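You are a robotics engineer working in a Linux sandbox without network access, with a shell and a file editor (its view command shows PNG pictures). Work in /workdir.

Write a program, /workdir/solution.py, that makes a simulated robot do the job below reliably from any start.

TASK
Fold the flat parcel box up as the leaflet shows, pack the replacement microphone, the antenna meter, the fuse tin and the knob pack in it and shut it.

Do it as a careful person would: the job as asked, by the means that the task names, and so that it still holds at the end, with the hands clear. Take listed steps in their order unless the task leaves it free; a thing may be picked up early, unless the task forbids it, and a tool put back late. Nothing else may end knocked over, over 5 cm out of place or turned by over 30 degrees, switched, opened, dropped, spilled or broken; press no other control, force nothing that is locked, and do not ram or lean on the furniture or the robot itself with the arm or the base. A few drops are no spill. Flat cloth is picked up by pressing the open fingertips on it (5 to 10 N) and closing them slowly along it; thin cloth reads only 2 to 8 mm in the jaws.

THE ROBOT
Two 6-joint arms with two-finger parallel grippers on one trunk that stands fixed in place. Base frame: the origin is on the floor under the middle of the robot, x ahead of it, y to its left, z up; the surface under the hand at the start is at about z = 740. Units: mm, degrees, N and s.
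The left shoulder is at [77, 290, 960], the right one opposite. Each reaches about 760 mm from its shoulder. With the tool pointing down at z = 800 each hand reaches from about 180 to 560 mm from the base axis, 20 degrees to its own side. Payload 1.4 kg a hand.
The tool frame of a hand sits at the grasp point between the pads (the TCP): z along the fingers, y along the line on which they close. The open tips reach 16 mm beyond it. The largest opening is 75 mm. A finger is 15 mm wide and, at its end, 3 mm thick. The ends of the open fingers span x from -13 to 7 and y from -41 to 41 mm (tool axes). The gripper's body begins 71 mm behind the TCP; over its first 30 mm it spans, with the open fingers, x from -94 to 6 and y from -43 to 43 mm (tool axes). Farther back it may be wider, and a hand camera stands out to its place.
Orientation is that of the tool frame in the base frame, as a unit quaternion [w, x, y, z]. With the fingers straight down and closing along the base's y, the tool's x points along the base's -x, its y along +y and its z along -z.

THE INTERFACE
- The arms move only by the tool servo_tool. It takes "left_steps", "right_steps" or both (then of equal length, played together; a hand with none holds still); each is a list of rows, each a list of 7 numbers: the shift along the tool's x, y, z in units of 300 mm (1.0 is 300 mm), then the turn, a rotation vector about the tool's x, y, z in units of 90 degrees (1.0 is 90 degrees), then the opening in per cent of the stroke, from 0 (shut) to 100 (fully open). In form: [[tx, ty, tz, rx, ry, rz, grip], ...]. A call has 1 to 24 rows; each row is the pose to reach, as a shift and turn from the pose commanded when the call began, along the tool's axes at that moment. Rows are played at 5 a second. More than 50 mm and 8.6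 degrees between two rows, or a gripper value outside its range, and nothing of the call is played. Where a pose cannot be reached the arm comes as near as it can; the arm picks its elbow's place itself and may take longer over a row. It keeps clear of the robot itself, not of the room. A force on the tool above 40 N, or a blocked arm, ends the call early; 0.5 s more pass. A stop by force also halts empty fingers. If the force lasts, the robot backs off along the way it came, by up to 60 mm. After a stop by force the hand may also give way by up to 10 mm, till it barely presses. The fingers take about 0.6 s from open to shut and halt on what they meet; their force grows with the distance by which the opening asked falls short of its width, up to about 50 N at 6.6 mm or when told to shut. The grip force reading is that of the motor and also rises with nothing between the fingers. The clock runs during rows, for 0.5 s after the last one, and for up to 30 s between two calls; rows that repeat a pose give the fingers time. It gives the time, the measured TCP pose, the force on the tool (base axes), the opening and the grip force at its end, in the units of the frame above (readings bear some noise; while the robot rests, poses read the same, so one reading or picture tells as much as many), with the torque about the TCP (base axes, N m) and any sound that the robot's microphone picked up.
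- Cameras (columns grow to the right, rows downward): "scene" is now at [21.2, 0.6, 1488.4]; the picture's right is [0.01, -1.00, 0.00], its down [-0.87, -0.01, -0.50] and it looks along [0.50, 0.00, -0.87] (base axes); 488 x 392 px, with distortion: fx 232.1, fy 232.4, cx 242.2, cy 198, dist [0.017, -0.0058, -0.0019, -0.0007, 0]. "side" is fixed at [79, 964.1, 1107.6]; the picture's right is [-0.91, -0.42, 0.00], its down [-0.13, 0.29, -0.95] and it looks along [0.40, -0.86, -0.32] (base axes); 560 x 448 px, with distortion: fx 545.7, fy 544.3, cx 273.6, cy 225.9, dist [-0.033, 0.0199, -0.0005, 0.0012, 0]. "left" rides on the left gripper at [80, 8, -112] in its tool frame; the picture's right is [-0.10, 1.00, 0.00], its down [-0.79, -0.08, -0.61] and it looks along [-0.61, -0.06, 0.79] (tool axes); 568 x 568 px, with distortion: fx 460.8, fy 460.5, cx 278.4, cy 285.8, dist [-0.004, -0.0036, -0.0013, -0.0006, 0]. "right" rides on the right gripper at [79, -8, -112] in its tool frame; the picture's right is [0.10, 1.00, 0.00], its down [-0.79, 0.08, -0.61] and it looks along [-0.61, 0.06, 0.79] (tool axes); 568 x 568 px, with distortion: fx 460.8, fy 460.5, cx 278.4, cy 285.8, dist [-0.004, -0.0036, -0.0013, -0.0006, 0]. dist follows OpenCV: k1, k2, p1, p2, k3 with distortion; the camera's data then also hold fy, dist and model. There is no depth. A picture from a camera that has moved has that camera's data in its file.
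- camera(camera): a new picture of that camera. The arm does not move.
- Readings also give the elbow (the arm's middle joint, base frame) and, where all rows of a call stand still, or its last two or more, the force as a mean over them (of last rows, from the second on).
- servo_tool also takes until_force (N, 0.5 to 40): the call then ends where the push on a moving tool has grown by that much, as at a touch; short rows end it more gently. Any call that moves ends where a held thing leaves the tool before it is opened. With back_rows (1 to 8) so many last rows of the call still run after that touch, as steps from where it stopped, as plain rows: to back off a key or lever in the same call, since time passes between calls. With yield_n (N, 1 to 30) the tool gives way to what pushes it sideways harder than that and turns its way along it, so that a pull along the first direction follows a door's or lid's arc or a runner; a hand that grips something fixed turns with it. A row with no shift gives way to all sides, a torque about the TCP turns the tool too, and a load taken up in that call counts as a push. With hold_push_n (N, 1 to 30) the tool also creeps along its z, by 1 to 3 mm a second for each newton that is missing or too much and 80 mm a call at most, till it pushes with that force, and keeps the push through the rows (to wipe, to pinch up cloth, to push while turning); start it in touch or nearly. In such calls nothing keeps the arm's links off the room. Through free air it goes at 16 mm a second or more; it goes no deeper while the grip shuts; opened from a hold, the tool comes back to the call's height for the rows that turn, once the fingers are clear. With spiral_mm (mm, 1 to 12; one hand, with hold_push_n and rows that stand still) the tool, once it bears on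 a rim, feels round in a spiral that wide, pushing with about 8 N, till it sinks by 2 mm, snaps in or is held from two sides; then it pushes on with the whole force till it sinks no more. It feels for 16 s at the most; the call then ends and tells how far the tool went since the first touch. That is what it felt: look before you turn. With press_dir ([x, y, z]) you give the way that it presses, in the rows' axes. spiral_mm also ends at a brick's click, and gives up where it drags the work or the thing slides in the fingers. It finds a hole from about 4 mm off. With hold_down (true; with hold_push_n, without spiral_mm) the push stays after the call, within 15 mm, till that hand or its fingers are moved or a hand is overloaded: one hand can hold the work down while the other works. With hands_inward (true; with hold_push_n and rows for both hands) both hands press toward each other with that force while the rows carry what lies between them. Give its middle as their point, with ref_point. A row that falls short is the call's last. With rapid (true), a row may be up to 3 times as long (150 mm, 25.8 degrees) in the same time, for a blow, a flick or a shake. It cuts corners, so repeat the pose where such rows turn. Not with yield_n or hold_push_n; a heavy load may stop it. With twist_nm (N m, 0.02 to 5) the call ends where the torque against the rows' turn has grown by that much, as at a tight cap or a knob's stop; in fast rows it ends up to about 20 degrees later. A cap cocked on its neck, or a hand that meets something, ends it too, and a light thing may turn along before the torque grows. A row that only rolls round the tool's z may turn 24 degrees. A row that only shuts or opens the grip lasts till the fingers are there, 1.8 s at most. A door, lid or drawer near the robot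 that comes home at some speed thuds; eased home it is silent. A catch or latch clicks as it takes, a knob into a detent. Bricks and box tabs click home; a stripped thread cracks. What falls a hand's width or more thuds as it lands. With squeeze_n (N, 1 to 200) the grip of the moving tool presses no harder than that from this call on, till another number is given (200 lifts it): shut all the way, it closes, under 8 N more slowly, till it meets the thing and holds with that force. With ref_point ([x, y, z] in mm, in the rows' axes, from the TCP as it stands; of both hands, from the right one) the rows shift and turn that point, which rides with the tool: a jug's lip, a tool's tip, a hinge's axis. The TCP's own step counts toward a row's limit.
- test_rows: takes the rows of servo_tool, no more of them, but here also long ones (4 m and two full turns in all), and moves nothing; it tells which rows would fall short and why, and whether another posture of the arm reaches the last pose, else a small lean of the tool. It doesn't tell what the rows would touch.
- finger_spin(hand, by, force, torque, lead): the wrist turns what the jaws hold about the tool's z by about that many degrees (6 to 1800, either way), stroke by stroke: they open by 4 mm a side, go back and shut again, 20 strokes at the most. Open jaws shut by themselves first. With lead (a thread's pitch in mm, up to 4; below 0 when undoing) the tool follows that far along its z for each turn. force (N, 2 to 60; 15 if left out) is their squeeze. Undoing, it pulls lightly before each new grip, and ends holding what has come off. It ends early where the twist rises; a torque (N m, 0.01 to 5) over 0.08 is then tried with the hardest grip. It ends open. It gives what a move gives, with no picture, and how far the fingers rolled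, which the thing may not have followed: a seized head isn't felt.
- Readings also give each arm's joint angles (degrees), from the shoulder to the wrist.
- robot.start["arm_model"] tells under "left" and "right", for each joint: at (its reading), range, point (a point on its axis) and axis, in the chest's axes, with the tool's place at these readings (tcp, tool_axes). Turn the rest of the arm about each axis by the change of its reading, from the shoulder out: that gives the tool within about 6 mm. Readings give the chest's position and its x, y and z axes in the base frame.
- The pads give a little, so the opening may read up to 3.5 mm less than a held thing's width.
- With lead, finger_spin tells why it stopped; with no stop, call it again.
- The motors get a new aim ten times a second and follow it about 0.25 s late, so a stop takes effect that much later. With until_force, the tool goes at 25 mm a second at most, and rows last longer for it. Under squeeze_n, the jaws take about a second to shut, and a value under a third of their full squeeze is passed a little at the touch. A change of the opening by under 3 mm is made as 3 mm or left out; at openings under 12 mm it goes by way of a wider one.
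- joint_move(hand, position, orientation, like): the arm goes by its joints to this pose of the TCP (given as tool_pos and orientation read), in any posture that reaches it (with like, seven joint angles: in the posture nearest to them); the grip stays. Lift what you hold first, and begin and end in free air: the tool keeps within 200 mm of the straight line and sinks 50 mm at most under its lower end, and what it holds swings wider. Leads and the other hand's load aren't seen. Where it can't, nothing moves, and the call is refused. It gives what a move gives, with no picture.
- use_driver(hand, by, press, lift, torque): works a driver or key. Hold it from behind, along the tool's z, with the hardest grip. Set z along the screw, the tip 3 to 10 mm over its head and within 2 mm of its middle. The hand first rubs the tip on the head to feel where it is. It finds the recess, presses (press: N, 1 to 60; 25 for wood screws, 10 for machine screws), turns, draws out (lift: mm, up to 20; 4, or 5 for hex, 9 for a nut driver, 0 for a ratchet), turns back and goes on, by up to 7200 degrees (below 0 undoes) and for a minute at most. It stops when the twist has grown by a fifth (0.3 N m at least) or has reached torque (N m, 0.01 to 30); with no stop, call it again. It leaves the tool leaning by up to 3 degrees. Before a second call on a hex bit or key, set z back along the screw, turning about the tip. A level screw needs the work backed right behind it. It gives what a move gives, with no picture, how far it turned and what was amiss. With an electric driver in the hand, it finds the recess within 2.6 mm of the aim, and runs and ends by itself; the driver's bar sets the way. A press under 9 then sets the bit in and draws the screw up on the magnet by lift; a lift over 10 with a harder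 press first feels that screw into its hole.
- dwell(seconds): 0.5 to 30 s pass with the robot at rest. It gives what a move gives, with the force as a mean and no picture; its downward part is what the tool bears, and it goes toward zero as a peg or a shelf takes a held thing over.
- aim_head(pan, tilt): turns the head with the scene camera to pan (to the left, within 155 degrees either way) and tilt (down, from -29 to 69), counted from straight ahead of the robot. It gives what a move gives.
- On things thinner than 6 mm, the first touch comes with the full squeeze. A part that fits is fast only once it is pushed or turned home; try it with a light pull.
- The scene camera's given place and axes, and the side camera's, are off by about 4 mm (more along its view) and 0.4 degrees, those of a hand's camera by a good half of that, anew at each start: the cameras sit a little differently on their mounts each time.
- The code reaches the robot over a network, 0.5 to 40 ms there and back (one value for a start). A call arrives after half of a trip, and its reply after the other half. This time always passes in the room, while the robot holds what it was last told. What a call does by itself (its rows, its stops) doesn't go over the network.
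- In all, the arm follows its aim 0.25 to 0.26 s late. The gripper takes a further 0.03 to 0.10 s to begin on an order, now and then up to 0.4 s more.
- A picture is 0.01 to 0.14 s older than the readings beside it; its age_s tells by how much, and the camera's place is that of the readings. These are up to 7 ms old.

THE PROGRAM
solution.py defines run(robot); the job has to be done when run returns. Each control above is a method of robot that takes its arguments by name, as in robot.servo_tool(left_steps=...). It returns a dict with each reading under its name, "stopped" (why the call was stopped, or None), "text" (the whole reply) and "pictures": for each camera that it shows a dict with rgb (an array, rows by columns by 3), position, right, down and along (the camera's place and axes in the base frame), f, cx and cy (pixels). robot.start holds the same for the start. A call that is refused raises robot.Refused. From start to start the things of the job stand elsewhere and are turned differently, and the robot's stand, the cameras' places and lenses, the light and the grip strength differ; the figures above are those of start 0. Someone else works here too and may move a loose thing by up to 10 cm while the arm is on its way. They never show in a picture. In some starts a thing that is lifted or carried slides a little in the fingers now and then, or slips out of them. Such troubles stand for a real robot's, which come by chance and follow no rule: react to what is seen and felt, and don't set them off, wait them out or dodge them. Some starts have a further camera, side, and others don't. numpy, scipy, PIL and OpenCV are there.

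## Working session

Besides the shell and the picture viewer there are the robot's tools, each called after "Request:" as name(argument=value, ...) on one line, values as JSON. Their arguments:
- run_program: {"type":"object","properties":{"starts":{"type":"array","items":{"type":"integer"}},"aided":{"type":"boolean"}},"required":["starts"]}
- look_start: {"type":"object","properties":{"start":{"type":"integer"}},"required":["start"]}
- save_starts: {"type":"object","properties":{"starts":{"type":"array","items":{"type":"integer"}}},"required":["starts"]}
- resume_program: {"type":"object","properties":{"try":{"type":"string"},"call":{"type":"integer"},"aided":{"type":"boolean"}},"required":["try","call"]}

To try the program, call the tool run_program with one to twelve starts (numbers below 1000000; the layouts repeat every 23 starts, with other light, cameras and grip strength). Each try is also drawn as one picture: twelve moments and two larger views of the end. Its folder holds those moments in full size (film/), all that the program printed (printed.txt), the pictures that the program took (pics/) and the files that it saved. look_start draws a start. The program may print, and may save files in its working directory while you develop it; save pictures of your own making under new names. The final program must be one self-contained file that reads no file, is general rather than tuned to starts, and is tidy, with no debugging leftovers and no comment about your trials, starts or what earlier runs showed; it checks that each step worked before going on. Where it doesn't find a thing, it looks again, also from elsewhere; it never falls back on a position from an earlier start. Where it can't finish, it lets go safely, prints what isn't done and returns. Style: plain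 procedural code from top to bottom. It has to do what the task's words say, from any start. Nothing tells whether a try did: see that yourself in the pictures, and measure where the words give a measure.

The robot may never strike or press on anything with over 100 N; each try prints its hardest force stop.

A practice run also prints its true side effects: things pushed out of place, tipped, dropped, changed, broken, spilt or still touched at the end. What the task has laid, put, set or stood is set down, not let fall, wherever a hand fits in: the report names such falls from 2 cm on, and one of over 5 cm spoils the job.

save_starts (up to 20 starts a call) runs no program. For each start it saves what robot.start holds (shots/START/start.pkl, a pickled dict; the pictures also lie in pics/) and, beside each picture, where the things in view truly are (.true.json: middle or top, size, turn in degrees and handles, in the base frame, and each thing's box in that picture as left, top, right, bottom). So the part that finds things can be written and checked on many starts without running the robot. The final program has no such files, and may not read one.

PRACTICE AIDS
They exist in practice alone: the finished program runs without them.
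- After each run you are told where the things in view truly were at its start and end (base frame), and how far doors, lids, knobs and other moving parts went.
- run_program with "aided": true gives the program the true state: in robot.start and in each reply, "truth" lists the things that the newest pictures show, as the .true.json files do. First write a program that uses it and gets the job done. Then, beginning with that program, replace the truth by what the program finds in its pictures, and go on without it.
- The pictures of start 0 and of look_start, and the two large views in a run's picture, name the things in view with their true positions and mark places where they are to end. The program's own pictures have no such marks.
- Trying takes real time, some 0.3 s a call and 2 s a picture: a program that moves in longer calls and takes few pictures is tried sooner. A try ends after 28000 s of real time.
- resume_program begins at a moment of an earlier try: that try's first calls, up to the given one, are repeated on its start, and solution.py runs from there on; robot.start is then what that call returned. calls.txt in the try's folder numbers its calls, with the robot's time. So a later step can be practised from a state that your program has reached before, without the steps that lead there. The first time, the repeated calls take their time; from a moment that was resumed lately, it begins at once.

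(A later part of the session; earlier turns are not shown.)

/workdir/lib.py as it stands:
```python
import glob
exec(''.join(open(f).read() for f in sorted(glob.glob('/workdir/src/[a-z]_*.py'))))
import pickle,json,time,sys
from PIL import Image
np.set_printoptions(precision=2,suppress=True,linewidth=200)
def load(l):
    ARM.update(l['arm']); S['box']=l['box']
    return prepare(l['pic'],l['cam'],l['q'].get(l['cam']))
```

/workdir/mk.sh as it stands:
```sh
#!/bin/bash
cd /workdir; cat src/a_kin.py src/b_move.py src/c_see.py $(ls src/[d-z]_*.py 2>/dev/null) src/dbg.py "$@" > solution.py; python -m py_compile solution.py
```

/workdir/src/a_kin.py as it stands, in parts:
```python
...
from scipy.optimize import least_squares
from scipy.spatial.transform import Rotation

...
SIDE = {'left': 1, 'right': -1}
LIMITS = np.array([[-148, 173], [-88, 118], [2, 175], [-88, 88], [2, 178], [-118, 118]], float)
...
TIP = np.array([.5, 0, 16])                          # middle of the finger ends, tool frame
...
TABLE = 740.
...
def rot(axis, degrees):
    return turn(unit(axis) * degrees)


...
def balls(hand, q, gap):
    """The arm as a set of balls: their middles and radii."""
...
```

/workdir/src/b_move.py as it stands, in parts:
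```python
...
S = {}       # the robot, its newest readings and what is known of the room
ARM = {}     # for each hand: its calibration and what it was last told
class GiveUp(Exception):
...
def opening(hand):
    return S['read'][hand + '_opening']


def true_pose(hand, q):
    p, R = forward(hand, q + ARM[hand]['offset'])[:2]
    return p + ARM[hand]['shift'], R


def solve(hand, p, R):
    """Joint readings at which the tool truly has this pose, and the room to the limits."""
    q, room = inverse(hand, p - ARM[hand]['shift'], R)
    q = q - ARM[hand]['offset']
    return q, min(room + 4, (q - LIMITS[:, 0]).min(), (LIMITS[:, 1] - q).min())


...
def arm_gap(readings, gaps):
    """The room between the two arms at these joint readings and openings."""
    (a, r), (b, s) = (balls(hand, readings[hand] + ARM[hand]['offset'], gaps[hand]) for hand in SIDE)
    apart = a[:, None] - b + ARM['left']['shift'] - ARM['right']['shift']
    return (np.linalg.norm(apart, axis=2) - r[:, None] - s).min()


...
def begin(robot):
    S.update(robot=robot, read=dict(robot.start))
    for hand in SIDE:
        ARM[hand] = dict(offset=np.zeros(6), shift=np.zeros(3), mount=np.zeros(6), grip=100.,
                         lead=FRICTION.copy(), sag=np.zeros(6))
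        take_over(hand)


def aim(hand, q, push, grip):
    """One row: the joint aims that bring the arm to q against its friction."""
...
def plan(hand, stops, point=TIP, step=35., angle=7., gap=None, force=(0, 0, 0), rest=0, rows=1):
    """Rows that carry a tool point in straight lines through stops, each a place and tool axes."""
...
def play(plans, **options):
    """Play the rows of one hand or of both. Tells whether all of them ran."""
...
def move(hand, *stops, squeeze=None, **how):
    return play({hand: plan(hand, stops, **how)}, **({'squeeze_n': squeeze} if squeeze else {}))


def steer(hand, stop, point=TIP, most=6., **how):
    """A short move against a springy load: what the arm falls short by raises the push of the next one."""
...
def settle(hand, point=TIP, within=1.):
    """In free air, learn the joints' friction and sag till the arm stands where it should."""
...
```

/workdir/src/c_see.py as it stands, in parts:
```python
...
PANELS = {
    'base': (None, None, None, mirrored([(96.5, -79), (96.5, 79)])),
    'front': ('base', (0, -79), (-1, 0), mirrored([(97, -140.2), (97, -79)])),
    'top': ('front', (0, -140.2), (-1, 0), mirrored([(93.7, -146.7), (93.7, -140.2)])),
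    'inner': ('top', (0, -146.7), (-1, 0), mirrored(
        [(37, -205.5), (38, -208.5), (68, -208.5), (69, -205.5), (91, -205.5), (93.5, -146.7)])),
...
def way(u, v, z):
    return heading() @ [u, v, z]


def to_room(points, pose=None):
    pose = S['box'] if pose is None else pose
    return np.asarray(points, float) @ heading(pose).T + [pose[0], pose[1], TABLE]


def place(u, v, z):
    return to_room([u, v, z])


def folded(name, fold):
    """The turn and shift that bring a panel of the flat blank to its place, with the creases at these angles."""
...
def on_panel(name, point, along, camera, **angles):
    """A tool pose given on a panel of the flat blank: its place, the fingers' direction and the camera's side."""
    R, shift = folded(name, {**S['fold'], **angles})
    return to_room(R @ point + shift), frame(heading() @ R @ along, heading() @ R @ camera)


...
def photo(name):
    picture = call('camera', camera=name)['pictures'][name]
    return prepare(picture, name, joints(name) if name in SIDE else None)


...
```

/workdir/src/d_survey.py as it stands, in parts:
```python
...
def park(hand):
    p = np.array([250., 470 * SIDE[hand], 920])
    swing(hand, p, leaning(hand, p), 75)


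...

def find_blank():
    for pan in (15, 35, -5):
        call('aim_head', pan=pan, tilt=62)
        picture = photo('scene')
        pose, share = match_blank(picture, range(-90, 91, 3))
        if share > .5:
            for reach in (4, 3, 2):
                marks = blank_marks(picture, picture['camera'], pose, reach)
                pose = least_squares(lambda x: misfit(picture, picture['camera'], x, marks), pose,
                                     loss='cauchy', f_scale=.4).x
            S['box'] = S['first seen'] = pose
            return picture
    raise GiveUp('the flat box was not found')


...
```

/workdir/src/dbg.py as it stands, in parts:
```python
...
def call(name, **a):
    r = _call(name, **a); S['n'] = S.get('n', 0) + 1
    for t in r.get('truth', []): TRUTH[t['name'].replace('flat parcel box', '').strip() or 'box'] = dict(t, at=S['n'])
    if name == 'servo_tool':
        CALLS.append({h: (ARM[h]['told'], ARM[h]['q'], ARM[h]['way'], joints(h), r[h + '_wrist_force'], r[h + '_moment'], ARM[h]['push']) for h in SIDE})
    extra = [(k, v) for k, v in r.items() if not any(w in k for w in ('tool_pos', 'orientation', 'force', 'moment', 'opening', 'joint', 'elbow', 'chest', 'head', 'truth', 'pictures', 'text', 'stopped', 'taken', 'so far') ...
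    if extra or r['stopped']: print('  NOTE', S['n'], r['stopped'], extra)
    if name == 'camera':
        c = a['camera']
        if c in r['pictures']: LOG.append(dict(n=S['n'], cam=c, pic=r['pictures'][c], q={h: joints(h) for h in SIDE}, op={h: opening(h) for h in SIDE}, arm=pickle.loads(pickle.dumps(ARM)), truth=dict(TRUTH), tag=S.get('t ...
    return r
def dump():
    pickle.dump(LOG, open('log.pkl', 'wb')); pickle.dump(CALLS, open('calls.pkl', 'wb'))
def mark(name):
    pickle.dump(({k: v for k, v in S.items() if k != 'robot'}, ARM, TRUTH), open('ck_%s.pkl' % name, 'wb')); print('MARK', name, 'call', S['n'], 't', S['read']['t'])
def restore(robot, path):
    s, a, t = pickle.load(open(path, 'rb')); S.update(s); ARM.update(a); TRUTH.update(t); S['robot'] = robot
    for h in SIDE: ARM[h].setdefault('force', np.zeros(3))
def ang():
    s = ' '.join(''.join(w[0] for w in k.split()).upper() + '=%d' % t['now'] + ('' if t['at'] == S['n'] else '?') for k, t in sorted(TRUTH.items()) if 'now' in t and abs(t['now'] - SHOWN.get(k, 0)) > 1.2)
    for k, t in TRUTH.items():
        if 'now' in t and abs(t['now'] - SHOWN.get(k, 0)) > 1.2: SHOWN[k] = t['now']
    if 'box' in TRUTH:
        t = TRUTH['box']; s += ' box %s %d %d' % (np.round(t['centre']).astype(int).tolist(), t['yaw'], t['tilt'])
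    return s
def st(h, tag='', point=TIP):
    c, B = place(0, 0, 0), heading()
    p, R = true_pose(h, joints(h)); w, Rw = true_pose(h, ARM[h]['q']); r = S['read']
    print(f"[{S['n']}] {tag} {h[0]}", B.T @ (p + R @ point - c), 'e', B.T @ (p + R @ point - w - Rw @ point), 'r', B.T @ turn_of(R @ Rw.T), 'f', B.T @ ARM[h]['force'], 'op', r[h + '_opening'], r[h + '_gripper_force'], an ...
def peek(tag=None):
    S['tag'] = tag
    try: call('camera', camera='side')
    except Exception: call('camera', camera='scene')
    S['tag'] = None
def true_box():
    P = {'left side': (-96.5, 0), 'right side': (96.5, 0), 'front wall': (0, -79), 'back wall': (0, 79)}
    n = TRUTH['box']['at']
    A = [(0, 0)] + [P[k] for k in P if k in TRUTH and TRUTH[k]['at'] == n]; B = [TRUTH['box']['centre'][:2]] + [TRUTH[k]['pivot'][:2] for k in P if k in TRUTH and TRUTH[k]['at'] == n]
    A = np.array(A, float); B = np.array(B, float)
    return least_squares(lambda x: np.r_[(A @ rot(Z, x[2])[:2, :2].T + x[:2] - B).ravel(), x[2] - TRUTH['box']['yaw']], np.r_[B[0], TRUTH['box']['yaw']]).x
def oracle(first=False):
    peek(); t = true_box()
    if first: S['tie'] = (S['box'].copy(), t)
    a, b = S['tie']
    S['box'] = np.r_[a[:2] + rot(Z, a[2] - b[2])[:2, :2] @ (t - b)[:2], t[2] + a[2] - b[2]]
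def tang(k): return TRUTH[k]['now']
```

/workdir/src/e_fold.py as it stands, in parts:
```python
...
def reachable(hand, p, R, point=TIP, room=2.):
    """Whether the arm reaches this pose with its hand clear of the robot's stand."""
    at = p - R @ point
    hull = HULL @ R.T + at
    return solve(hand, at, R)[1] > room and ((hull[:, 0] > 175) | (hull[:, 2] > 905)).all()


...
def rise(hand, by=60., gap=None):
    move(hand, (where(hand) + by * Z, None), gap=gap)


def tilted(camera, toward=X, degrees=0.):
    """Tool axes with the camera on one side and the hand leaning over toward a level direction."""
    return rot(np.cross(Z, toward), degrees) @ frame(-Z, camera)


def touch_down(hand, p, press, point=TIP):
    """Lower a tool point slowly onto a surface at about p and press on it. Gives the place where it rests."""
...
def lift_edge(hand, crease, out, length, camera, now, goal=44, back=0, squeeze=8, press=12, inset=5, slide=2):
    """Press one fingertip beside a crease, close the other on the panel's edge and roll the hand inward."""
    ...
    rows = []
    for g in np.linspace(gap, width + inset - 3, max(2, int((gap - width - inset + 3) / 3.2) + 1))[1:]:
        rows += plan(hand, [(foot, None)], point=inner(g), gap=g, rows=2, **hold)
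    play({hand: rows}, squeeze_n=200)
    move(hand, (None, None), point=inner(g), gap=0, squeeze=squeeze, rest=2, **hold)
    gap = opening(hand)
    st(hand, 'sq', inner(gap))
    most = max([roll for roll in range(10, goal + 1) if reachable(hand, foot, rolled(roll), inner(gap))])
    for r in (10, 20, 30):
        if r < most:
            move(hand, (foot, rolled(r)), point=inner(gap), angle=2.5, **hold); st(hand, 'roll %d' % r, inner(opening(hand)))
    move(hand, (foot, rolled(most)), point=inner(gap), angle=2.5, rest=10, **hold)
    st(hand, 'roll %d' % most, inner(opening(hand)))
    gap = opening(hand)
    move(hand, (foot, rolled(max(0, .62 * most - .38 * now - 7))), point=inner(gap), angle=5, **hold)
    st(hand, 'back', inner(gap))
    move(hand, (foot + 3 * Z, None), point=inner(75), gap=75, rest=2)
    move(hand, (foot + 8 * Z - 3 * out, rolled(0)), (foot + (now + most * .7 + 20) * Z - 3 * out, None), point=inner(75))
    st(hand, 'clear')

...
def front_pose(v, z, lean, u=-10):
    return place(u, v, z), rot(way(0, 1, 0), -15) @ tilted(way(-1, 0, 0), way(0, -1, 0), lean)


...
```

```bash
cd /workdir && python - <<'E'
s=open('src/d_survey.py').read()
s=s.replace('''def find_blank():''','''def spread_over(outline, step):
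    """Points on and within a panel's outline."""
    corners = np.array(outline, np.float32)
    rim = [np.linspace(a, b, int(np.linalg.norm(b - a) / step) + 1, endpoint=False)
           for a, b in zip(corners, np.roll(corners, -1, 0))]
    inside = [(u, v) for u in np.arange(-160., 160, step) for v in np.arange(-210., 345, step)
              if cv2.pointPolygonTest(corners, (u, v), True) > step / 2]
    points = np.vstack(rim + [np.reshape(inside, (-1, 2))])
    return np.c_[points, np.zeros(len(points))]


SHEETS = {name: spread_over(panel[3], 18) for name, panel in PANELS.items()}


def obstacles():
    """Points on the box as it stands."""
    parts = []
    for name, points in SHEETS.items():
        R, shift = folded(name, S['fold'])
        parts.append(to_room(points @ R.T + shift))
    points = np.vstack(parts)
    return cKDTree(points[points[:, 2] > TABLE + 10].tolist() + [[0, 0, 0]])


def clearance(hand, q, gap, things):
    """The room between an arm and the table, the things on it, the robot's stand and the other arm."""
    middles, radii = balls(hand, q + ARM[hand]['offset'], gap)
    middles = middles + ARM[hand]['shift']
    stand = np.maximum(middles[14:, 0] - 160, middles[14:, 2] - 890) - radii[14:]
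    arms = arm_gap({other: q if other == hand else ARM[other]['q'] for other in SIDE},
                   {other: gap if other == hand else opening(other) for other in SIDE})
    return min((things.query(middles)[0] - radii).min(), (middles[:, 2] - radii).min() - TABLE - 15,
               stand.min() + 10, arms + 5)


def travel(hand, p, R, gap=None, point=TIP):
    """Swing to a pose in free air, by the shortest of some ways that keeps clear of everything."""
    start, (goal, room) = ARM[hand]['q'], solve(hand, p - R @ point, R)
    if room < -3:
        raise GiveUp('a pose is out of the %s arm\\'s reach' % hand)
    things, wide, known = obstacles(), max(opening(hand), gap or 0), {}

    def lifted(q):
        at, axes = true_pose(hand, q)
        ways = [(0, 0), (0, 35), (35, 0), (0, 80), (70, 30), (0, 140), (60, 110), (0, 210)]
        found = [solve(hand, at - back * axes[:, 2] + up * Z, axes) for back, up in ways]
        return [np.clip(q, LIMITS[:, 0] + 3, LIMITS[:, 1] - 3) if i else q for i, (q, room) in enumerate(found)]

    def leg(a, b):
        key = (a.tobytes(), b.tobytes())
        if key not in known:
            count = int(np.abs((b - a) * [2, 2, 2, 1, 1, .5]).max() / 6) + 2
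            known[key] = min(clearance(hand, q, wide, things) for q in np.linspace(a, b, count))
        return known[key]

    wanted = min(28., leg(start, start) - 1, leg(goal, goal) - 1)
    ways = [[start, a, b, goal] for a in [start] + lifted(start)[1:] for b in [goal] + lifted(goal)[1:]]
    ways.sort(key=lambda stops: np.abs(np.diff(stops, axis=0)[:, :5]).sum())
    best = (-np.inf, None)
    for stops in ways:
        room = min(leg(stops[0], stops[1]), leg(stops[2], stops[3]), wanted)
        if room > best[0]:
            middle = leg(stops[1], stops[2])
            best = max(best, (min(room, middle - 28 + wanted), stops), key=lambda pair: pair[0])
        if best[0] >= wanted:
            break
    print('   travel', hand, 'wanted %d got %d' % (wanted, best[0])) if best[0] < 20 else None
    rows = []
    for a, b in zip(best[1][:-1], best[1][1:]):
        grip = ARM[hand]['grip'] if gap is None or b is best[1][1] else gap / .75
        count = int(np.abs(b - a).max() / 7) + 1 if a is not b else 0
        rows += [aim(hand, q, np.zeros(6), grip) for q in np.linspace(a, b, count + 1)[1:]]
        rows += rows[-1:] if count and b is not goal else []
    ARM[hand]['force'] = np.zeros(3)
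    return play({hand: rows})


def find_blank():''')
open('src/d_survey.py','w').write(s)
s=open('src/a_kin.py').read()
s=s.replace("from scipy.spatial.transform","from scipy.spatial import cKDTree\nfrom scipy.spatial.transform")
open('src/a_kin.py','w').write(s)
s=open('src/dbg.py').read()
s=s.replace("def tang(k)","""NAMES = {'front': 'front wall', 'top': 'wall top', 'inner': 'inner wall', 'back': 'back wall', 'lid': 'lid', 'flap': 'lid flap'}
for _e, _n in (('near', 'left'), ('far', 'right')):
    NAMES.update({_e + ' side': _n + ' side', _e + ' wing': _n + ' lid wing', _e + ' front ear': _n + ' front ear', _e + ' back ear': _n + ' back ear'})
def true_fold(T=None): return {k: (T or TRUTH).get(v, {}).get('now', 0.) for k, v in NAMES.items()}
def look(hand, *what):
    S['tag'] = what; photo(hand); oracle()
def tang(k)""")
s=s.replace("    a, b = S['tie']\n","    a, b = S['tie']; S['fold'] = true_fold()\n")
s=s.replace("box=pickle.loads(pickle.dumps(S.get('box')))","box=pickle.loads(pickle.dumps(S.get('box'))), fold=dict(S.get('fold', {}))")
s=s.replace("    if extra or r['stopped']:","    if any(w in r.get('text', '') for w in ('click', 'thud', 'crack', 'sound')): print('  HEARD', [l for l in r['text'].split('\\n') if any(w in l for w in ('click', 'thud', 'crack', 'sound'))])\n    if extra or r['stopped']:")
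open('src/dbg.py','w').write(s)
E
cat > src/f_lid.py <<'E'


# ---------------------------------------------------------------- the lid

def take(hand, name, grip, gap=50, squeeze=22, **angles):
    """Take a panel by its faces."""
    p, R = on_panel(name, *grip, **angles)
    travel(hand, p - 60 * R[:, 2], R, gap)
    settle(hand, within=3)
    look(hand, name)
    p, R = on_panel(name, *grip, **angles)
    move(hand, (p - 45 * R[:, 2], R), (p, R), step=12)
    settle(hand, within=2)
    move(hand, (None, None), gap=0, squeeze=squeeze, rest=4)
    S['fold'].update(angles)
    st(hand, 'took ' + name)


def bend(hand, name, grip, angles, force=(0, 0, 0)):
    """Move the panel in the fingers so that the creases come to these angles."""
    start = {key: S['fold'][key] for key in angles}
    count = int(max(abs(angles[key] - start[key]) for key in angles) / 5) + 1
    stops = [on_panel(name, *grip, **{key: start[key] + (angles[key] - start[key]) * i / count for key in angles})
             for i in range(1, count + 1)]
    move(hand, *stops, step=14, force=force)
    S['fold'].update(angles)


def let_go(hand, gap=36, back=50):
    move(hand, (None, None), gap=gap, rest=1)
    p, R = true_pose(hand, ARM[hand]['q'])
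    move(hand, (p + R @ (TIP - back * Z), None), step=15)


def wall_pose(z=42.):
    return front_pose(-75.8, z, 0)


def hold_wall():
    """Hold the box by its double front wall and press it onto the table."""
    hand = 'right'
    travel(hand, *wall_pose(95), 45)
    settle(hand, within=3)
    look(hand, 'front')
    move(hand, wall_pose(75), wall_pose(), step=12)
    settle(hand, within=2)
    move(hand, (None, None), gap=0, squeeze=40, rest=4)
    st(hand, 'wall held')


def carry_box(pose):
    before, stops = S['box'].copy(), []
    move('right', wall_pose(), rows=3)
    for share in np.linspace(0, 1, 9)[1:]:
        S['box'] = before + (np.array(pose) - before) * share
        stops.append(wall_pose())
    move('right', *stops, step=12, angle=3)
    settle('right', within=2)
    move('right', (None, None), force=(0, 0, -12), rows=5)
    oracle()
    st('right', 'carried')


FLAP_GRIP = ([-15, 319, 0], [.34, -.94, 0], -X)


def raise_lid():
    hand = 'left'
    for _ in range(4):
        if S['fold']['flap'] > 19:
            break
        lift_edge(hand, place(-10, 288.3, 0), way(0, 1, 0), 53, way(-1, 0, 0), S['fold']['flap'], goal=44, back=12)
        oracle()
    take(hand, 'flap', FLAP_GRIP, 46, flap=46)
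    for back, flap in (20, 35), (45, 25), (70, 15), (91, 10):
        bend(hand, 'flap', FLAP_GRIP, dict(back=back, flap=flap, lid=0), 2 * way(0, np.cos(np.radians(back)), np.sin(np.radians(back))))
        st(hand, 'raised')
    call('dwell', seconds=4)
    bend(hand, 'flap', FLAP_GRIP, dict(back=54, flap=10))
    let_go(hand)
    look(hand, 'lid')
    st(hand, 'rest')


def fold_wing(e):
    hand, name = 'left', ('near wing' if e < 0 else 'far wing')
    grip = ([e * 133, 247, 0], -Y, -e * X)
    first = min(a for a in range(0, 50, 2) if reachable(hand, *on_panel(name, *grip, **{name: a}), room=4))
    take(hand, name, grip, 66, **{name: first})
    for angles in {'back': 60, name: 80}, {'back': 76, name: 130}, {'back': 80, name: 156}:
        bend(hand, name, grip, angles)
        st(hand, 'wing')
    call('dwell', seconds=4)
    bend(hand, name, grip, {'back': 55, name: 92})
    let_go(hand)
    look(hand, 'lid')
    st(hand, 'rest')


def fold_flap():
    hand = 'left'
    take(hand, 'flap', FLAP_GRIP, 66)
    bend(hand, 'flap', FLAP_GRIP, dict(back=35, flap=96, lid=0))
    st(hand, 'flap')
    call('dwell', seconds=4)
    bend(hand, 'flap', FLAP_GRIP, dict(back=52, flap=56))
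    let_go(hand)
    look(hand, 'lid')
    st(hand, 'rest')
E
cat > dev/x14.py <<'E'
def run(robot):
    begin(robot); restore(robot, '/workdir/runs/030_start7/ck_front.pkl')
    try:
        oracle()
        rise('left', 100); park('left')
        travel('right', *front_pose(-75.8, 85, 0), 3); settle('right')
        touch_down('right', front_pose(-75.8, 65, 0)[0], 14); call('dwell', seconds=3); st('right', 'seated')
        rise('right', 30); st('right', 'up')
        hold_wall()
        carry_box((400, 78, 8))
        mark('carried')
        raise_lid()
        mark('raised')
        carry_box((405, 70, 24))
        fold_wing(-1); fold_wing(1)
        mark('wings')
        fold_flap()
        mark('flap')
    finally: dump()
E
./mk.sh dev/x14.py; cat > t11.py <<'E'
from lib import *
import pickle
s,a,t=pickle.load(open('runs/030_start7/ck_front.pkl','rb')); S.update(s); ARM.update(a)
S['fold']={k:0 for k in PANELS}
room=lambda h,pose: int(solve(h,pose[0]-pose[1]@TIP,pose[1])[1])
print('wall',room('right',wall_pose()),room('right',wall_pose(95)))
S['box']=np.array((400,78,8.))
print('wall',room('right',wall_pose()))
print([room('left',on_panel('flap',*FLAP_GRIP,back=b,flap=f)) for b,f in ((0,46),(20,35),(45,25),(70,15),(91,10),(54,10))])
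S['box']=np.array((405,70,24.))
print('wall',room('right',wall_pose()))
for e in (-1,1):
    name='near wing' if e<0 else 'far wing'; grip = ([e * 133, 247, 0], -Y, -e * X)
    print([room('left',on_panel(name,*grip,back=b,**{name:w})) for b,w in ((52,0),(52,10),(52,20),(60,80),(76,130),(80,156),(55,92))])
print([room('left',on_panel('flap',*FLAP_GRIP,back=b,flap=f)) for b,f in ((55,0),(55,20),(35,96),(52,56))])
E
python t11.py
```

```text
wall 36 26
wall 52
[41, 49, 41, 29, 11, 39]
wall 52
[-11, 2, 12, 39, 31, 28, 35]
[35, 34, 34, 34, 27, 3, 40]
[36, 38, 14, 18]
```

Request:
resume_program(try="030_start7", call=451, aided=true)

```text
start 7: the program crashed; ended at 830 s after 86 calls; force stops 0; side effects: pz box front is still touched; pz box inner is still touched; picture: runs/031_start7/film.png
truly, at the start (base frame, mm): flat parcel box middle [440.0, 136.0, 741.0], turned 7.0 degrees; replacement microphone middle [419.0, -250.0, 752.0], turned -96.0 degrees; flat parcel box inside top [440.0, 138.0, 743.0], turned 7.0 degrees; antenna meter middle [541.0, -155.0, 751.0], turned 112.0 degrees; fuse tin middle [448.0, -146.0, 749.0], turned 87.0 degrees; knob pack middle [325.0, -83.0, 750.0], turned -172.0 degrees; flat parcel box left side middle [314.0, 121.0, 741.0], turned to 0.0 degrees (shut 90.0, open 0.0); flat parcel box left front ear middle [326.0, 17.0, 741.0], turned to -0.0 degrees (shut 90.0, open 0.0); flat parcel box left back ear middle [302.0, 226.0, 741.0], turned to 0.0 degrees (shut 90.0, open 0.0); flat parcel box inner wall middle [461.0, -40.0, 741.0], turned to -0.0 degrees (shut 90.0, open 0.0); flat parcel box front wall middle [453.0, 27.0, 741.0], turned to -0.0 degrees (shut 90.0, open 0.0); flat parcel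 box back wall middle [427.0, 245.0, 741.0], turned to -0.0 degrees (shut 90.0, open 0.0); flat parcel box wall top middle [457.0, -7.0, 741.0], turned to -0.0 degrees (shut 90.0, open 0.0); flat parcel box left lid wing middle [300.0, 339.0, 741.0], turned to 0.0 degrees (shut 90.0, open 0.0); flat parcel box right side middle [566.0, 151.0, 741.0], turned to -0.0 degrees (shut 90.0, open 0.0); flat parcel box lid middle [415.0, 349.0, 741.0], turned to 0.0 degrees (shut 90.0, open 0.0)
truly, at the end (base frame, mm): flat parcel box middle [406.0, 72.0, 741.0], turned 24.0 degrees; replacement microphone middle [419.0, -250.0, 752.0], turned -96.0 degrees; flat parcel box inside top [405.0, 74.0, 743.0], turned 24.0 degrees; antenna meter middle [541.0, -155.0, 751.0], turned 112.0 degrees; fuse tin middle [448.0, -146.0, 749.0], turned 87.0 degrees; knob pack middle [325.0, -83.0, 750.0], turned -172.0 degrees; flat parcel box wall top middle [436.0, 3.0, 803.0], turned to 80.9 degrees (shut 90.0, open 0.0); flat parcel box inner wall middle [435.0, 5.0, 773.0], turned to 99.5 degrees (shut 90.0, open 0.0); flat parcel box front wall middle [437.0, 0.0, 772.0], turned to 90.1 degrees (shut 90.0, open 0.0); flat parcel box left front ear middle [374.0, -25.0, 773.0], turned to 89.7 degrees (shut 90.0, open 0.0); flat parcel box right front ear middle [498.0, 29.0, 773.0], turned to 89.7 degrees (shut 90.0, open 0.0); flat parcel box left side middle [317.0, 33.0, 772.0], turned to 88.9 degrees (shut 90.0, open 0.0); flat parcel box lid flap middle [297.0, 320.0, 874.0], turned to 19.6 degrees (shut 90.0, open 0.0); flat parcel box right side middle [495.0, 111.0, 772.0], turned to 88.9 degrees (shut 90.0, open 0.0); flat parcel box left back ear middle [312.0, 117.0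, 773.0], turned to 83.4 degrees (shut 90.0, open 0.0); flat parcel box right back ear middle [437.0, 169.0, 773.0], turned to 88.9 degrees (shut 90.0, open 0.0)
truly, parts that move: flat parcel box left side turns from 90 (shut) to 0 (open) degrees: 0 at the start, 0 to 90 on the way, 88.9 at the end; flat parcel box left front ear turns from 90 (shut) to 0 (open) degrees: -0 at the start, -0 to 90.2 on the way, 89.7 at the end; flat parcel box left back ear turns from 90 (shut) to 0 (open) degrees: 0 at the start, 0 to 83.5 on the way, 83.4 at the end; flat parcel box inner wall turns from 90 (shut) to 0 (open) degrees: -0 at the start, -0 to 108.4 on the way, 99.5 at the end; flat parcel box front wall turns from 90 (shut) to 0 (open) degrees: -0 at the start, -0 to 90.4 on the way, 90.1 at the end; flat parcel box back wall turns from 90 (shut) to 0 (open) degrees: -0 at the start, -0.6 to 0.1 on the way, 0 at the end; flat parcel box wall top turns from 90 (shut) to 0 (open) degrees: -0 at the start, -0 to 96.9 on the way, 80.9 at the end; flat parcel box left lid wing turns from 90 (shut) to 0 (open) degrees: 0 at the start, 0 to 0.1 on the way, 0.1 at the end
.5 0.3  box [402, 77, 741] 8 0 
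[504] sq l [-10.8 288.9   3.5] e [-0.8  1.8  0.2] r [0.1 0.  0.2] f [  0.   0. -12.] op 51.4 10.3  box [402, 77, 741] 8 0 
[505] roll 10 l [-10.5 289.1   4.3] e [-0.5  3.8  0.9] r [ 0.4 -0.3 -0. ] f [  0.   0. -12.] op 51.4 8.4 LF=13 box [402, 77, 741] 8 0 
[506] roll 20 l [-11.1 288.7   4.2] e [-1.1  3.3  0.8] r [ 0.1  0.3 -0.1] f [  0.   0. -12.] op 51.1 6.2 LF=23 box [402, 77, 741] 8 0 
[507] roll 30 l [-10.4 290.2   5.1] e [-0.4  3.6  1.1] r [ 0.7  0.2 -0.1] f [  0.   0. -12.] op 48.6 9.8 LF=33 box [402, 77, 741] 8 0 
[508] roll 44 l [-10.5 289.5   5.7] e [-0.5  3.1  1.3] r [ 0.3  0.2 -0.2] f [  0.   0. -12.] op 48.3 8.1 LF=47 box [402, 77, 741] 8 0 
[509] back l [ -9.6 291.    5.4] e [0.4 5.7 2. ] r [ 1.7 -0.4  0. ] f [  0.   0. -12.] op 47.9 7.7 LF=24 box [402, 77, 741] 8 0 
[511] clear l [ -1.3 321.   57.5] e [8.7 1.2 3.4] r [ 0.5 -2.   0.3] f [0. 0. 0.] op 74.9 0.0 LF=20 box [402, 77, 741] 8 0 
   travel left wanted 11 got 11
[521] took flap l [-13.7 308.8  24.5] e [ 1.3 -0.8  0.9] r [-0.8 -0.2  0.7] f [0. 0. 0.] op 2.4 22.0 LF=44 box [402, 77, 741] 8 0 
[522] raised l [-11.2 292.6 100.4] e [ 3.8 -0.7  2.1] r [-0.3 -0.2  0. ] f [0.  1.9 0.7] op 2.4 21.8 L=9 LF=31 box [402, 77, 742] 8 0 
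[523] raised l [-11.3 240.7 176.4] e [ 3.7  3.2 -2. ] r [ 1.3 -0.9  0.2] f [-0.   1.4  1.4] op 2.4 22.3 L=15 LF=23 WT=81 box [401, 78, 743] 8 1 
[524] raised l [ -8.7 160.9 225.7] e [ 6.3  7.6 -3. ] r [ 2.2 -1.   0.6] f [-0.   0.7  1.9] op 2.4 21.7 LF=15 box [401, 77, 742] 8 0 
[525] raised l [ -7.7  74.8 240.6] e [ 7.3  5.3 -0.3] r [ 1.6 -1.3  0. ] f [-0. -0.  2.] op 2.4 22.4 L=13 LF=10 box [401, 77, 741] 9 0 
[531] rest l [-24.9 232.6 240.9] e [ 2.3 -3.3  0.2] r [ 0.  -0.5 -0.3] f [0. 0. 0.] op 36.4 0.1 LBE=83 L=4? LF=19 box [401, 77, 741] 9 0 
MARK raised call 531 t 823.6
[537] carried r [-14.7 -75.6  34.2] e [-5.8 -0.2 -7.8] r [-0.3  1.3 -0.1] f [  0.   0. -12.] op 8.8 37.6  box [406, 72, 741] 24 0 
Traceback (most recent call last):
  File "solution.py", line 1179, in run
    fold_wing(-1); fold_wing(1)
    ~~~~~~~~~^^^^
  File "solution.py", line 1083, in fold_wing
    first = min(a for a in range(0, 50, 2) if reachable(hand, *on_panel(name, *grip, **{name: a}), room=4))
ValueError: min() iterable argument is empty
```

```bash
cd /workdir && head -12 runs/031_start7/printed.txt | cut -c1-200; python - <<'E'
import pickle
L=pickle.load(open('/workdir/runs/031_start7/log.pkl','rb'))
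for k,t in L[-1]['truth'].items(): print(k,{a:b for a,b in t.items() if a in('at','now','centre','pivot','size')})
print([ (l['n'],l['cam']) for l in L])
E
ls runs/031_start7/pics | grep png | tr '\n' ' '
```

```text
   travel right wanted 18 got 18
  HEARD ['heard: click, click']
  NOTE 463 None [('heard', 'click, click')]
[465] seated r [-11.8 -75.2  64.6] e [-1.8  0.6 -1.8] r [-0.1  0.5  0.4] f [  0.   0. -14.] op 3.1 0.1 FW=89 IW=98 LBE=81 LFE=89 LS=88 RBE=88 RFE=89 RS=88 WT=80 box [386, 178, 742] -2 0 
[466] up r [-10.2 -74.8  89.4] e [ 1.6  0.3 -5.2] r [0.  0.2 0.2] f [0. 0. 0.] op 3.1 0.1  box [386, 175, 742] -2 0 
[481] wall held r [-11.1 -77.7  39.1] e [-1.1 -1.9 -2.9] r [-0.3  0.2 -0.1] f [0. 0. 0.] op 8.8 37.4  box [386, 172, 742] -1 0 
[490] carried r [-15.2 -76.1  34.6] e [-4.9 -4.1 -7.4] r [-1.2  1.1  0.3] f [  0.   0. -12.] op 8.8 37.5  box [402, 77, 741] 8 0 
MARK carried call 490 t 756.5
[502] press l [-11.8 285.4   3.3] e [-1.8  2.1 -0.1] r [0.5 0.2 0.2] f [  0.   0. -12.] op 67.5 0.3  box [402, 77, 741] 8 0 
[504] sq l [-10.8 288.9   3.5] e [-0.8  1.8  0.2] r [0.1 0.  0.2] f [  0.   0. -12.] op 51.4 10.3  box [402, 77, 741] 8 0 
[505] roll 10 l [-10.5 289.1   4.3] e [-0.5  3.8  0.9] r [ 0.4 -0.3 -0. ] f [  0.   0. -12.] op 51.4 8.4 LF=13 box [402, 77, 741] 8 0 
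[506] roll 20 l [-11.1 288.7   4.2] e [-1.1  3.3  0.8] r [ 0.1  0.3 -0.1] f [  0.   0. -12.] op 51.1 6.2 LF=23 box [402, 77, 741] 8 0 
box {'centre': [406.0, 72.0, 741.0], 'size': [193.0, 158.0, 3.0], 'at': 537}
replacement microphone {'centre': [419.0, -250.0, 752.0], 'size': [48.0, 78.0, 24.0], 'at': 537}
inside {'size': [166.0, 121.0], 'at': 537}
antenna meter {'centre': [541.0, -155.0, 751.0], 'size': [44.0, 86.0, 22.0], 'at': 537}
fuse tin {'centre': [448.0, -146.0, 749.0], 'size': [38.0, 58.0, 18.0], 'at': 537}
knob pack {'centre': [325.0, -83.0, 750.0], 'size': [40.0, 66.0, 20.0], 'at': 537}
left lid wing {'centre': [261.0, 231.0, 844.0], 'pivot': [285.0, 232.0, 841.0], 'now': 0.1, 'at': 528}
lid flap {'centre': [297.0, 320.0, 874.0], 'pivot': [303.0, 306.0, 854.0], 'now': 19.6, 'at': 537}
inner wall {'centre': [435.0, 5.0, 773.0], 'pivot': [434.0, 6.0, 804.0], 'now': 99.5, 'at': 537}
lid {'centre': [376.0, 246.0, 841.0], 'pivot': [383.0, 198.0, 785.0], 'now': 4.7, 'at': 528}
left front ear {'centre': [374.0, -25.0, 773.0], 'pivot': [347.0, -36.0, 773.0], 'now': 89.7, 'at': 537}
wall top {'centre': [436.0, 3.0, 803.0], 'pivot': [437.0, 0.0, 802.0], 'now': 80.9, 'at': 537}
front wall {'centre': [437.0, 0.0, 772.0], 'pivot': [437.0, -1.0, 741.0], 'now': 90.1, 'at': 537}
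left back ear {'centre': [312.0, 117.0, 773.0], 'pivot': [286.0, 103.0, 773.0], 'now': 83.4, 'at': 537}
back wall {'centre': [387.0, 186.0, 742.0], 'pivot': [391.0, 155.0, 741.0], 'now': 0.0, 'at': 490}
right lid wing {'centre': [506.0, 386.0, 742.0], 'pivot': [483.0, 383.0, 741.0], 'now': 0.3, 'at': 381}
left side {'centre': [317.0, 33.0, 772.0], 'pivot': [317.0, 33.0, 741.0], 'now': 88.9, 'at': 537}
right back ear {'centre': [437.0, 169.0, 773.0], 'pivot': [464.0, 180.0, 773.0], 'now': 88.9, 'at': 537}
right side {'centre': [495.0, 111.0, 772.0], 'pivot': [494.0, 111.0, 741.0], 'now': 88.9, 'at': 537}
box leaflet {'centre': [720.0, 267.0, 873.0], 'size': [420.0, 193.0, 265.0], 'at': 329}
right front ear {'centre': [498.0, 29.0, 773.0], 'pivot': [525.0, 41.0, 773.0], 'now': 89.7, 'at': 537}
[(452, 'side'), (473, 'right'), (474, 'side'), (490, 'side'), (499, 'left'), (512, 'side'), (516, 'left'), (517, 'side'), (530, 'left'), (531, 'side'), (537, 'side')]
510_side.png 511_side.png 533_right.png 534_side.png 550_side.png 560_left.png 573_side.png 577_left.png 578_side.png 592_left.png 593_side.png 599_side.png 
```

View /workdir/runs/031_start7/film.png

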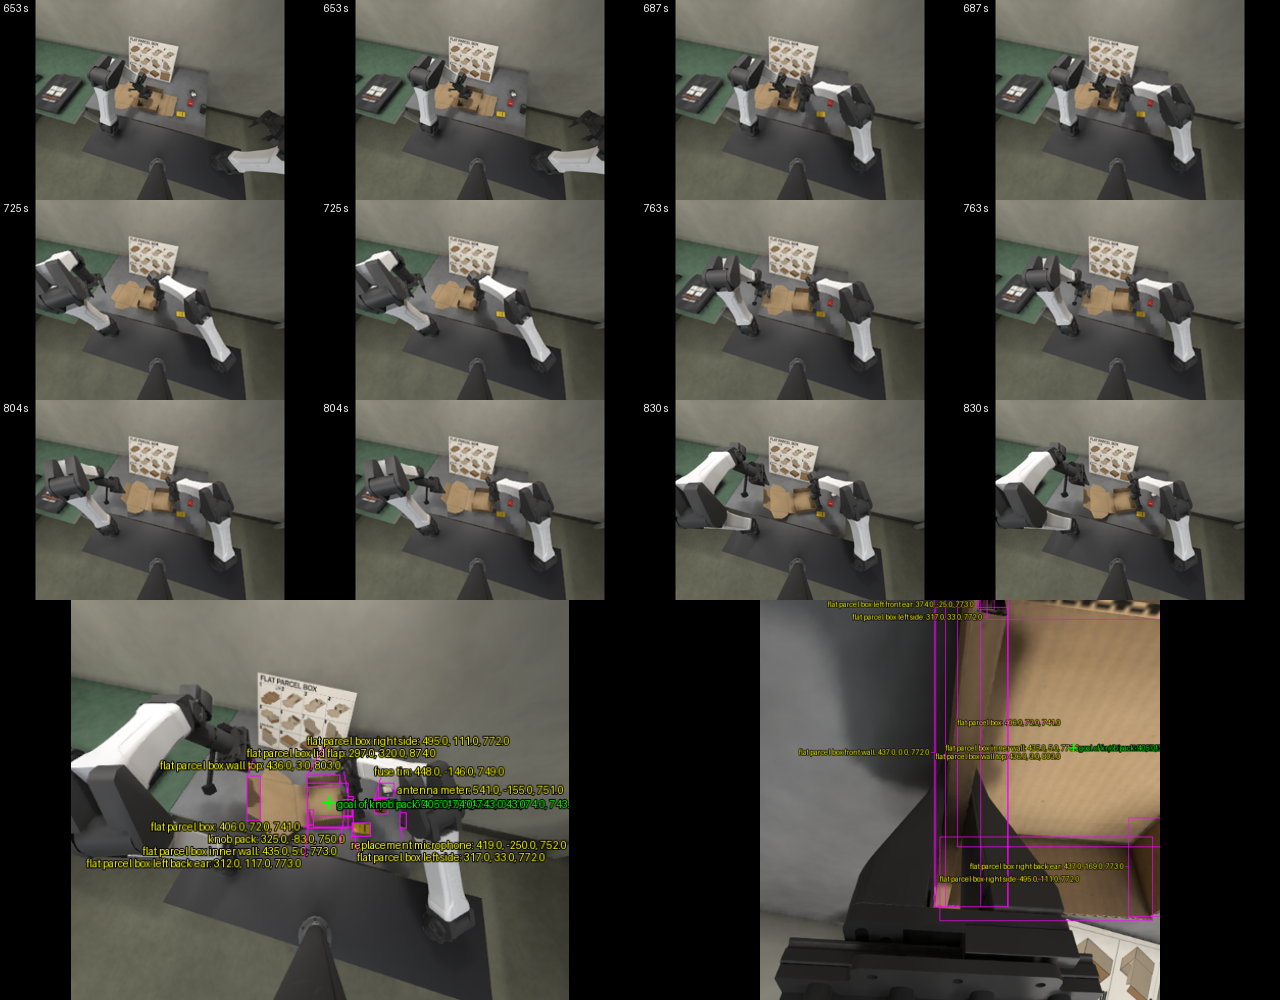

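```bash
cd /workdir && python - <<'E'
s=open('src/dbg.py').read()
a=s.index("def true_fold"); b=s.index("def look(")
s=s[:a]+'''def true_fold(T=None):
    T = T or TRUTH
    f = {k: T.get(v, {}).get('now', 0.) for k, v in NAMES.items()}
    n = T['box']['at']; fresh = [k for k in ('back', 'lid', 'flap', 'near wing', 'far wing') if NAMES[k] in T and T[NAMES[k]]['at'] == n]
    stale = [k for k in ('back', 'lid') if k not in fresh]
    if stale and fresh:
        pose = np.r_[T['box']['centre'][:2], T['box']['yaw']]; old = np.array([S.get('fold', f)[k] for k in stale])
        def err(x):
            g = {**f, **dict(zip(stale, x))}; out = []
            for k in fresh:
                o = np.array(PANELS[k][3]); R, t = folded(k, g)
                out.append(to_room(R @ np.r_[(o.min(0) + o.max(0)) / 2, 0] + t, pose) - T[NAMES[k]]['centre'])
            return np.r_[np.ravel(out), (x - old) / 15]
        f.update(zip(stale, least_squares(err, old).x))
    return f
'''+s[b:]
s=s.replace("    S['tag'] = what; photo(hand); oracle()","    S['tag'] = what; photo(hand); oracle(); print('   fold', {k: int(S['fold'][k]) for k in ('back', 'lid', 'flap', 'near wing', 'far wing')})")
s=s.replace("def peek(tag=None):\n    S['tag'] = tag\n","def peek(tag=None):\n    S['tag'] = tag\n    call('camera', camera='scene')\n")
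s=s.replace("    except Exception: call('camera', camera='scene')\n","    except Exception: pass\n")
s=s.replace("TRUTH[t['name'].replace('flat parcel box', '').strip() or 'box'] = dict(t, at=S['n'])","TRUTH[t['name'].replace('flat parcel box', '').strip() or 'box'] = dict(t, at=r['t'])")
s=s.replace("('' if t['at'] == S['n'] else '?')","('' if t['at'] > S['read']['t'] - .45 else '?')")
s=s.replace("T[NAMES[k]]['at'] == n]","T[NAMES[k]]['at'] > n - 2]")
s=s.replace("TRUTH[k]['at'] == n]","TRUTH[k]['at'] > n - 2]")
s=s.replace("if any(w in r.get('text', '') for w in ('click', 'thud', 'crack', 'sound')): print('  HEARD', [l for l in r['text'].split('\\n') if any(w in l for w in ('click', 'thud', 'crack', 'sound'))])\n    ","")
open('src/dbg.py','w').write(s)
E
cat > t11.py <<'E'
from lib import *
import pickle
s,a,t=pickle.load(open('runs/030_start7/ck_front.pkl','rb')); S.update(s); ARM.update(a)
S['fold']={k:0 for k in PANELS}
room=lambda h,pose: int(solve(h,pose[0]-pose[1]@TIP,pose[1])[1])
S['box']=np.array((400,78,8.))
print([room('left',on_panel('flap',*FLAP_GRIP,back=b,lid=l,flap=f)) for b,l,f in ((0,0,46),(91,10,5),(91,15,0),(70,30,5),(50,48,10),(45,24,15))])
for box in (405,70,24.),(405,70,18.),(405,50,18.):
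  S['box']=np.array(box)
  for e in (-1,1):
    name='near wing' if e<0 else 'far wing'; grip = ([e * 133, 247, 0], -Y, -e * X)
    print(box,e,[room('left',on_panel(name,*grip,back=b,lid=l,**{name:w})) for b,l,w in ((44,22,0),(44,22,10),(44,22,20),(50,24,80),(55,26,130),(56,28,156),(62,30,156),(45,24,92))])
  print([room('left',on_panel('flap',*FLAP_GRIP,back=b,lid=l,flap=f)) for b,l,f in ((44,22,0),(44,22,20),(25,12,96),(20,10,96),(40,20,56))])
E
python t11.py
```

```text
[41, 4, 3, 9, 11, 33]
(405, 70, 24.0) -1 [0, 11, 22, 37, 29, 27, 17, 42]
(405, 70, 24.0) 1 [27, 27, 26, 23, 25, 3, 7, 31]
[43, 30, 13, 26, 10]
(405, 70, 18.0) -1 [-19, -5, 6, 36, 28, 26, 17, 39]
(405, 70, 18.0) 1 [20, 20, 20, 20, 21, -3, 1, 27]
[42, 32, 20, 32, 15]
(405, 50, 18.0) -1 [-12, 0, 12, 36, 28, 25, 16, 40]
(405, 50, 18.0) 1 [22, 21, 21, 20, 22, -1, 3, 27]
[44, 31, 16, 29, 12]
```

```bash
cd /workdir && python - <<'E'
s=open('src/f_lid.py').read()
a=s.index("    for back, flap in (20, 35)"); b=s.index("    let_go(hand)\n    look(hand, 'lid')")
s=s[:a]+'''    bend(hand, 'flap', FLAP_GRIP, dict(back=20, flap=35, lid=3))
    for back, lid, flap in (45, 6, 22), (70, 9, 10), (90, 14, 0):
        bend(hand, 'flap', FLAP_GRIP, dict(back=back, flap=flap, lid=lid), 2 * way(0, np.cos(np.radians(back)), np.sin(np.radians(back))))
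    move(hand, (None, None), force=way(0, -1.2, 2), rest=2)
    call('dwell', seconds=4)
    look(hand)
    S['fold'].update(back=90, lid=14, flap=0)
    bend(hand, 'flap', FLAP_GRIP, dict(back=50, lid=47, flap=10))
    call('dwell', seconds=4)
    st(hand, 'lid set')
    bend(hand, 'flap', FLAP_GRIP, dict(back=45, lid=21, flap=15))
'''+s[b:]
s=s.replace("{'back': 60, name: 80}, {'back': 76, name: 130}, {'back': 80, name: 156}","{'back': 50, 'lid': 24, name: 80}, {'back': 55, 'lid': 26, name: 130}, {'back': 58, 'lid': 28, name: 156}")
s=s.replace("{'back': 55, name: 92}","{'back': 45, 'lid': 22, name: 92}")
s=s.replace("dict(back=35, flap=96, lid=0)","dict(back=25, flap=96, lid=12)").replace("dict(back=52, flap=56)","dict(back=44, lid=21, flap=56)")
s=s.replace("move(hand, (p + R @ (TIP - back * Z), None), step=15)","move(hand, (p + R @ (TIP - back * Z), None), step=15)\n    settle(hand, within=4)")
s+='''

def lid_pose(back, lid, s=118., aside=0.):
    """The left hand's pose with its closed fingertips on the outside of the lid."""
    aside += max(0., 150 - s) * np.tan(np.radians(max(0., 70 - back - lid)))
    p = on_panel('lid', [15, 140.2 + s, -4 - aside], -Y, -X, back=back, lid=lid)[0]
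    return p, rot(way(0, 1, 0), -15) @ tilted(way(-1, 0, 0), way(0, 1, 0), 32)


def shut_lid():
    hand = 'left'
    back, lid = S['fold']['back'], S['fold']['lid']
    p, R = lid_pose(back, lid, aside=25)
    travel(hand, p + way(0, 25, 20), R, 0)
    move(hand, (p, R), lid_pose(back, lid), step=10)
    for back, lid in (60, 24), (75, 26), (90, 28):
        steer(hand, lid_pose(back, lid), step=10)
    st(hand, 'upright')
    move('right', wall_pose(), rows=3)
    move('right', (None, None), gap=36, rest=1)
    move('right', wall_pose(80), front_pose(-150, 100, 15), step=15)
    move('right', front_pose(-150, 80, 15), gap=0, rest=2)
    for lid, s in (35, 118), (42, 114), (50, 110), (58, 105), (65, 100), (66, 100):
        steer(hand, lid_pose(90, lid, s), step=8)
    look('right', 'flap')
    st(hand, 'ajar')
    mark('ajar')
    for v in -120, -105, -92, -80, -70, -61, -61:
        steer('right', front_pose(v, 80, 15), step=5)
        st('right', 'flap')
    for lid, v in (70, -64), (73, -66), (76, -68):
        play({hand: plan(hand, [lid_pose(90, lid, 100)], step=4, force=ARM[hand]['force']),
              'right': plan('right', [front_pose(v, 79, 15)], force=ARM['right']['force'])})
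        st(hand, 'in')
    look('right', 'flap')
    move('right', front_pose(-120, 82, 15), step=8)
    for lid in 80, 85, 90:
        steer(hand, lid_pose(90, lid, 100), step=4)
        st(hand, 'down')
    move(hand, (None, None), force=(0, 0, -8), rows=4)
    call('dwell', seconds=4)
    st(hand, 'pressed')
    rise(hand, 80)
    look(hand)
    st(hand, 'shut')
'''
open('src/f_lid.py','w').write(s)
s=open('src/e_fold.py').read()
a=s.index("    for r in (10, 20, 30):"); b=s.index("    move(hand, (foot, rolled(most)), point")
s=s[:a]+s[b:]
open('src/e_fold.py','w').write(s)
E
cat > dev/x15.py <<'E'
def run(robot):
    begin(robot); restore(robot, '/workdir/runs/031_start7/ck_carried.pkl')
    try:
        oracle()
        raise_lid()
        mark('raised')
        travel('left', *lid_pose(45, 22, aside=110))
        carry_box((405, 70, 27))
        fold_wing(-1); fold_wing(1)
        mark('wings')
        fold_flap()
        mark('flap')
        shut_lid()
    finally: dump()
E
sed -i "s/^    s, a, t = pickle.load(open(path, 'rb')); /    s, a, t = pickle.load(open(path, 'rb')); t = {k: dict(v, at=0) for k, v in t.items()}; /" src/dbg.py; ./mk.sh dev/x15.py
```

```text
(no output)
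```

Request:
resume_program(try="031_start7", call=490, aided=true)

```text
start 7: the program crashed; ended at 757 s after 1 calls; force stops 0; side effects: pz box front is still touched; pz box inner is still touched; picture: runs/032_start7/film.png
truly, at the start (base frame, mm): flat parcel box middle [440.0, 136.0, 741.0], turned 7.0 degrees; replacement microphone middle [419.0, -250.0, 752.0], turned -96.0 degrees; flat parcel box inside top [440.0, 138.0, 743.0], turned 7.0 degrees; antenna meter middle [541.0, -155.0, 751.0], turned 112.0 degrees; fuse tin middle [448.0, -146.0, 749.0], turned 87.0 degrees; knob pack middle [325.0, -83.0, 750.0], turned -172.0 degrees; flat parcel box left side middle [314.0, 121.0, 741.0], turned to 0.0 degrees (shut 90.0, open 0.0); flat parcel box left front ear middle [326.0, 17.0, 741.0], turned to -0.0 degrees (shut 90.0, open 0.0); flat parcel box left back ear middle [302.0, 226.0, 741.0], turned to 0.0 degrees (shut 90.0, open 0.0); flat parcel box inner wall middle [461.0, -40.0, 741.0], turned to -0.0 degrees (shut 90.0, open 0.0); flat parcel box front wall middle [453.0, 27.0, 741.0], turned to -0.0 degrees (shut 90.0, open 0.0); flat parcel box back wall middle [427.0, 245.0, 741.0], turned to -0.0 degrees (shut 90.0, open 0.0); flat parcel box wall top middle [457.0, -7.0, 741.0], turned to -0.0 degrees (shut 90.0, open 0.0); flat parcel box left lid wing middle [300.0, 339.0, 741.0], turned to 0.0 degrees (shut 90.0, open 0.0); flat parcel box right side middle [566.0, 151.0, 741.0], turned to -0.0 degrees (shut 90.0, open 0.0); flat parcel box lid middle [415.0, 349.0, 741.0], turned to 0.0 degrees (shut 90.0, open 0.0)
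truly, at the end (base frame, mm): flat parcel box middle [402.0, 77.0, 741.0], turned 8.0 degrees; replacement microphone middle [419.0, -250.0, 752.0], turned -96.0 degrees; flat parcel box inside top [402.0, 79.0, 743.0], turned 8.0 degrees; antenna meter middle [541.0, -155.0, 751.0], turned 112.0 degrees; fuse tin middle [448.0, -146.0, 749.0], turned 87.0 degrees; knob pack middle [325.0, -83.0, 750.0], turned -172.0 degrees; flat parcel box wall top middle [412.0, 2.0, 803.0], turned to 80.9 degrees (shut 90.0, open 0.0); flat parcel box inner wall middle [412.0, 5.0, 773.0], turned to 99.5 degrees (shut 90.0, open 0.0); flat parcel box front wall middle [413.0, -1.0, 772.0], turned to 90.3 degrees (shut 90.0, open 0.0); flat parcel box left front ear middle [345.0, -7.0, 773.0], turned to 89.9 degrees (shut 90.0, open 0.0); flat parcel box right front ear middle [479.0, 11.0, 773.0], turned to 89.9 degrees (shut 90.0, open 0.0); flat parcel box left side middle [306.0, 64.0, 772.0], turned to 88.9 degrees (shut 90.0, open 0.0); flat parcel box right side middle [498.0, 90.0, 772.0], turned to 88.9 degrees (shut 90.0, open 0.0); flat parcel box left back ear middle [324.0, 147.0, 773.0], turned to 81.5 degrees (shut 90.0, open 0.0); flat parcel box right back ear middle [459.0, 162.0, 773.0], turned to 88.9 degrees (shut 90.0, open 0.0); flat parcel box back wall middle [387.0, 186.0, 742.0], turned to 0.0 degrees (shut 90.0, open 0.0)
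truly, parts that move: flat parcel box left side turns from 90 (shut) to 0 (open) degrees: 0 at the start, 0 to 88.9 on the way, 88.9 at the end; flat parcel box left front ear turns from 90 (shut) to 0 (open) degrees: -0 at the start, -0 to 89.9 on the way, 89.9 at the end; flat parcel box left back ear turns from 90 (shut) to 0 (open) degrees: 0 at the start, 0 to 81.6 on the way, 81.5 at the end; flat parcel box inner wall turns from 90 (shut) to 0 (open) degrees: -0 at the start, -0 to 101.7 on the way, 99.5 at the end; flat parcel box front wall turns from 90 (shut) to 0 (open) degrees: -0 at the start, -0 to 90.3 on the way, 90.3 at the end; flat parcel box back wall turns from 90 (shut) to 0 (open) degrees: -0 at the start, -0.6 to 0.1 on the way, 0 at the end; flat parcel box wall top turns from 90 (shut) to 0 (open) degrees: -0 at the start, -0 to 81 on the way, 80.9 at the end; flat parcel box left lid wing turns from 90 (shut) to 0 (open) degrees: 0 at the start, 0 to 0.1 on the way, 0.1 at the end
Traceback (most recent call last):
  File "solution.py", line 1231, in run
    oracle()
    ~~~~~~^^
  File "solution.py", line 1203, in oracle
    peek(); t = true_box()
    ~~~~^^
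  File "solution.py", line 1192, in peek
    call('camera', camera='scene')
    ~~~~^^^^^^^^^^^^^^^^^^^^^^^^^^
  File "solution.py", line 1163, in call
    for t in r.get('truth', []): TRUTH[t['name'].replace('flat parcel box', '').strip() or 'box'] = dict(t, at=r['t'])
                                                                                                               ~^^^^^
KeyError: 't'
```

```bash
cd /workdir && sed -i "s/= dict(t, at=r\['t'\])/= dict(t, at=S['read']['t'])/" src/dbg.py && ./mk.sh dev/x15.py
```

```text
(no output)
```

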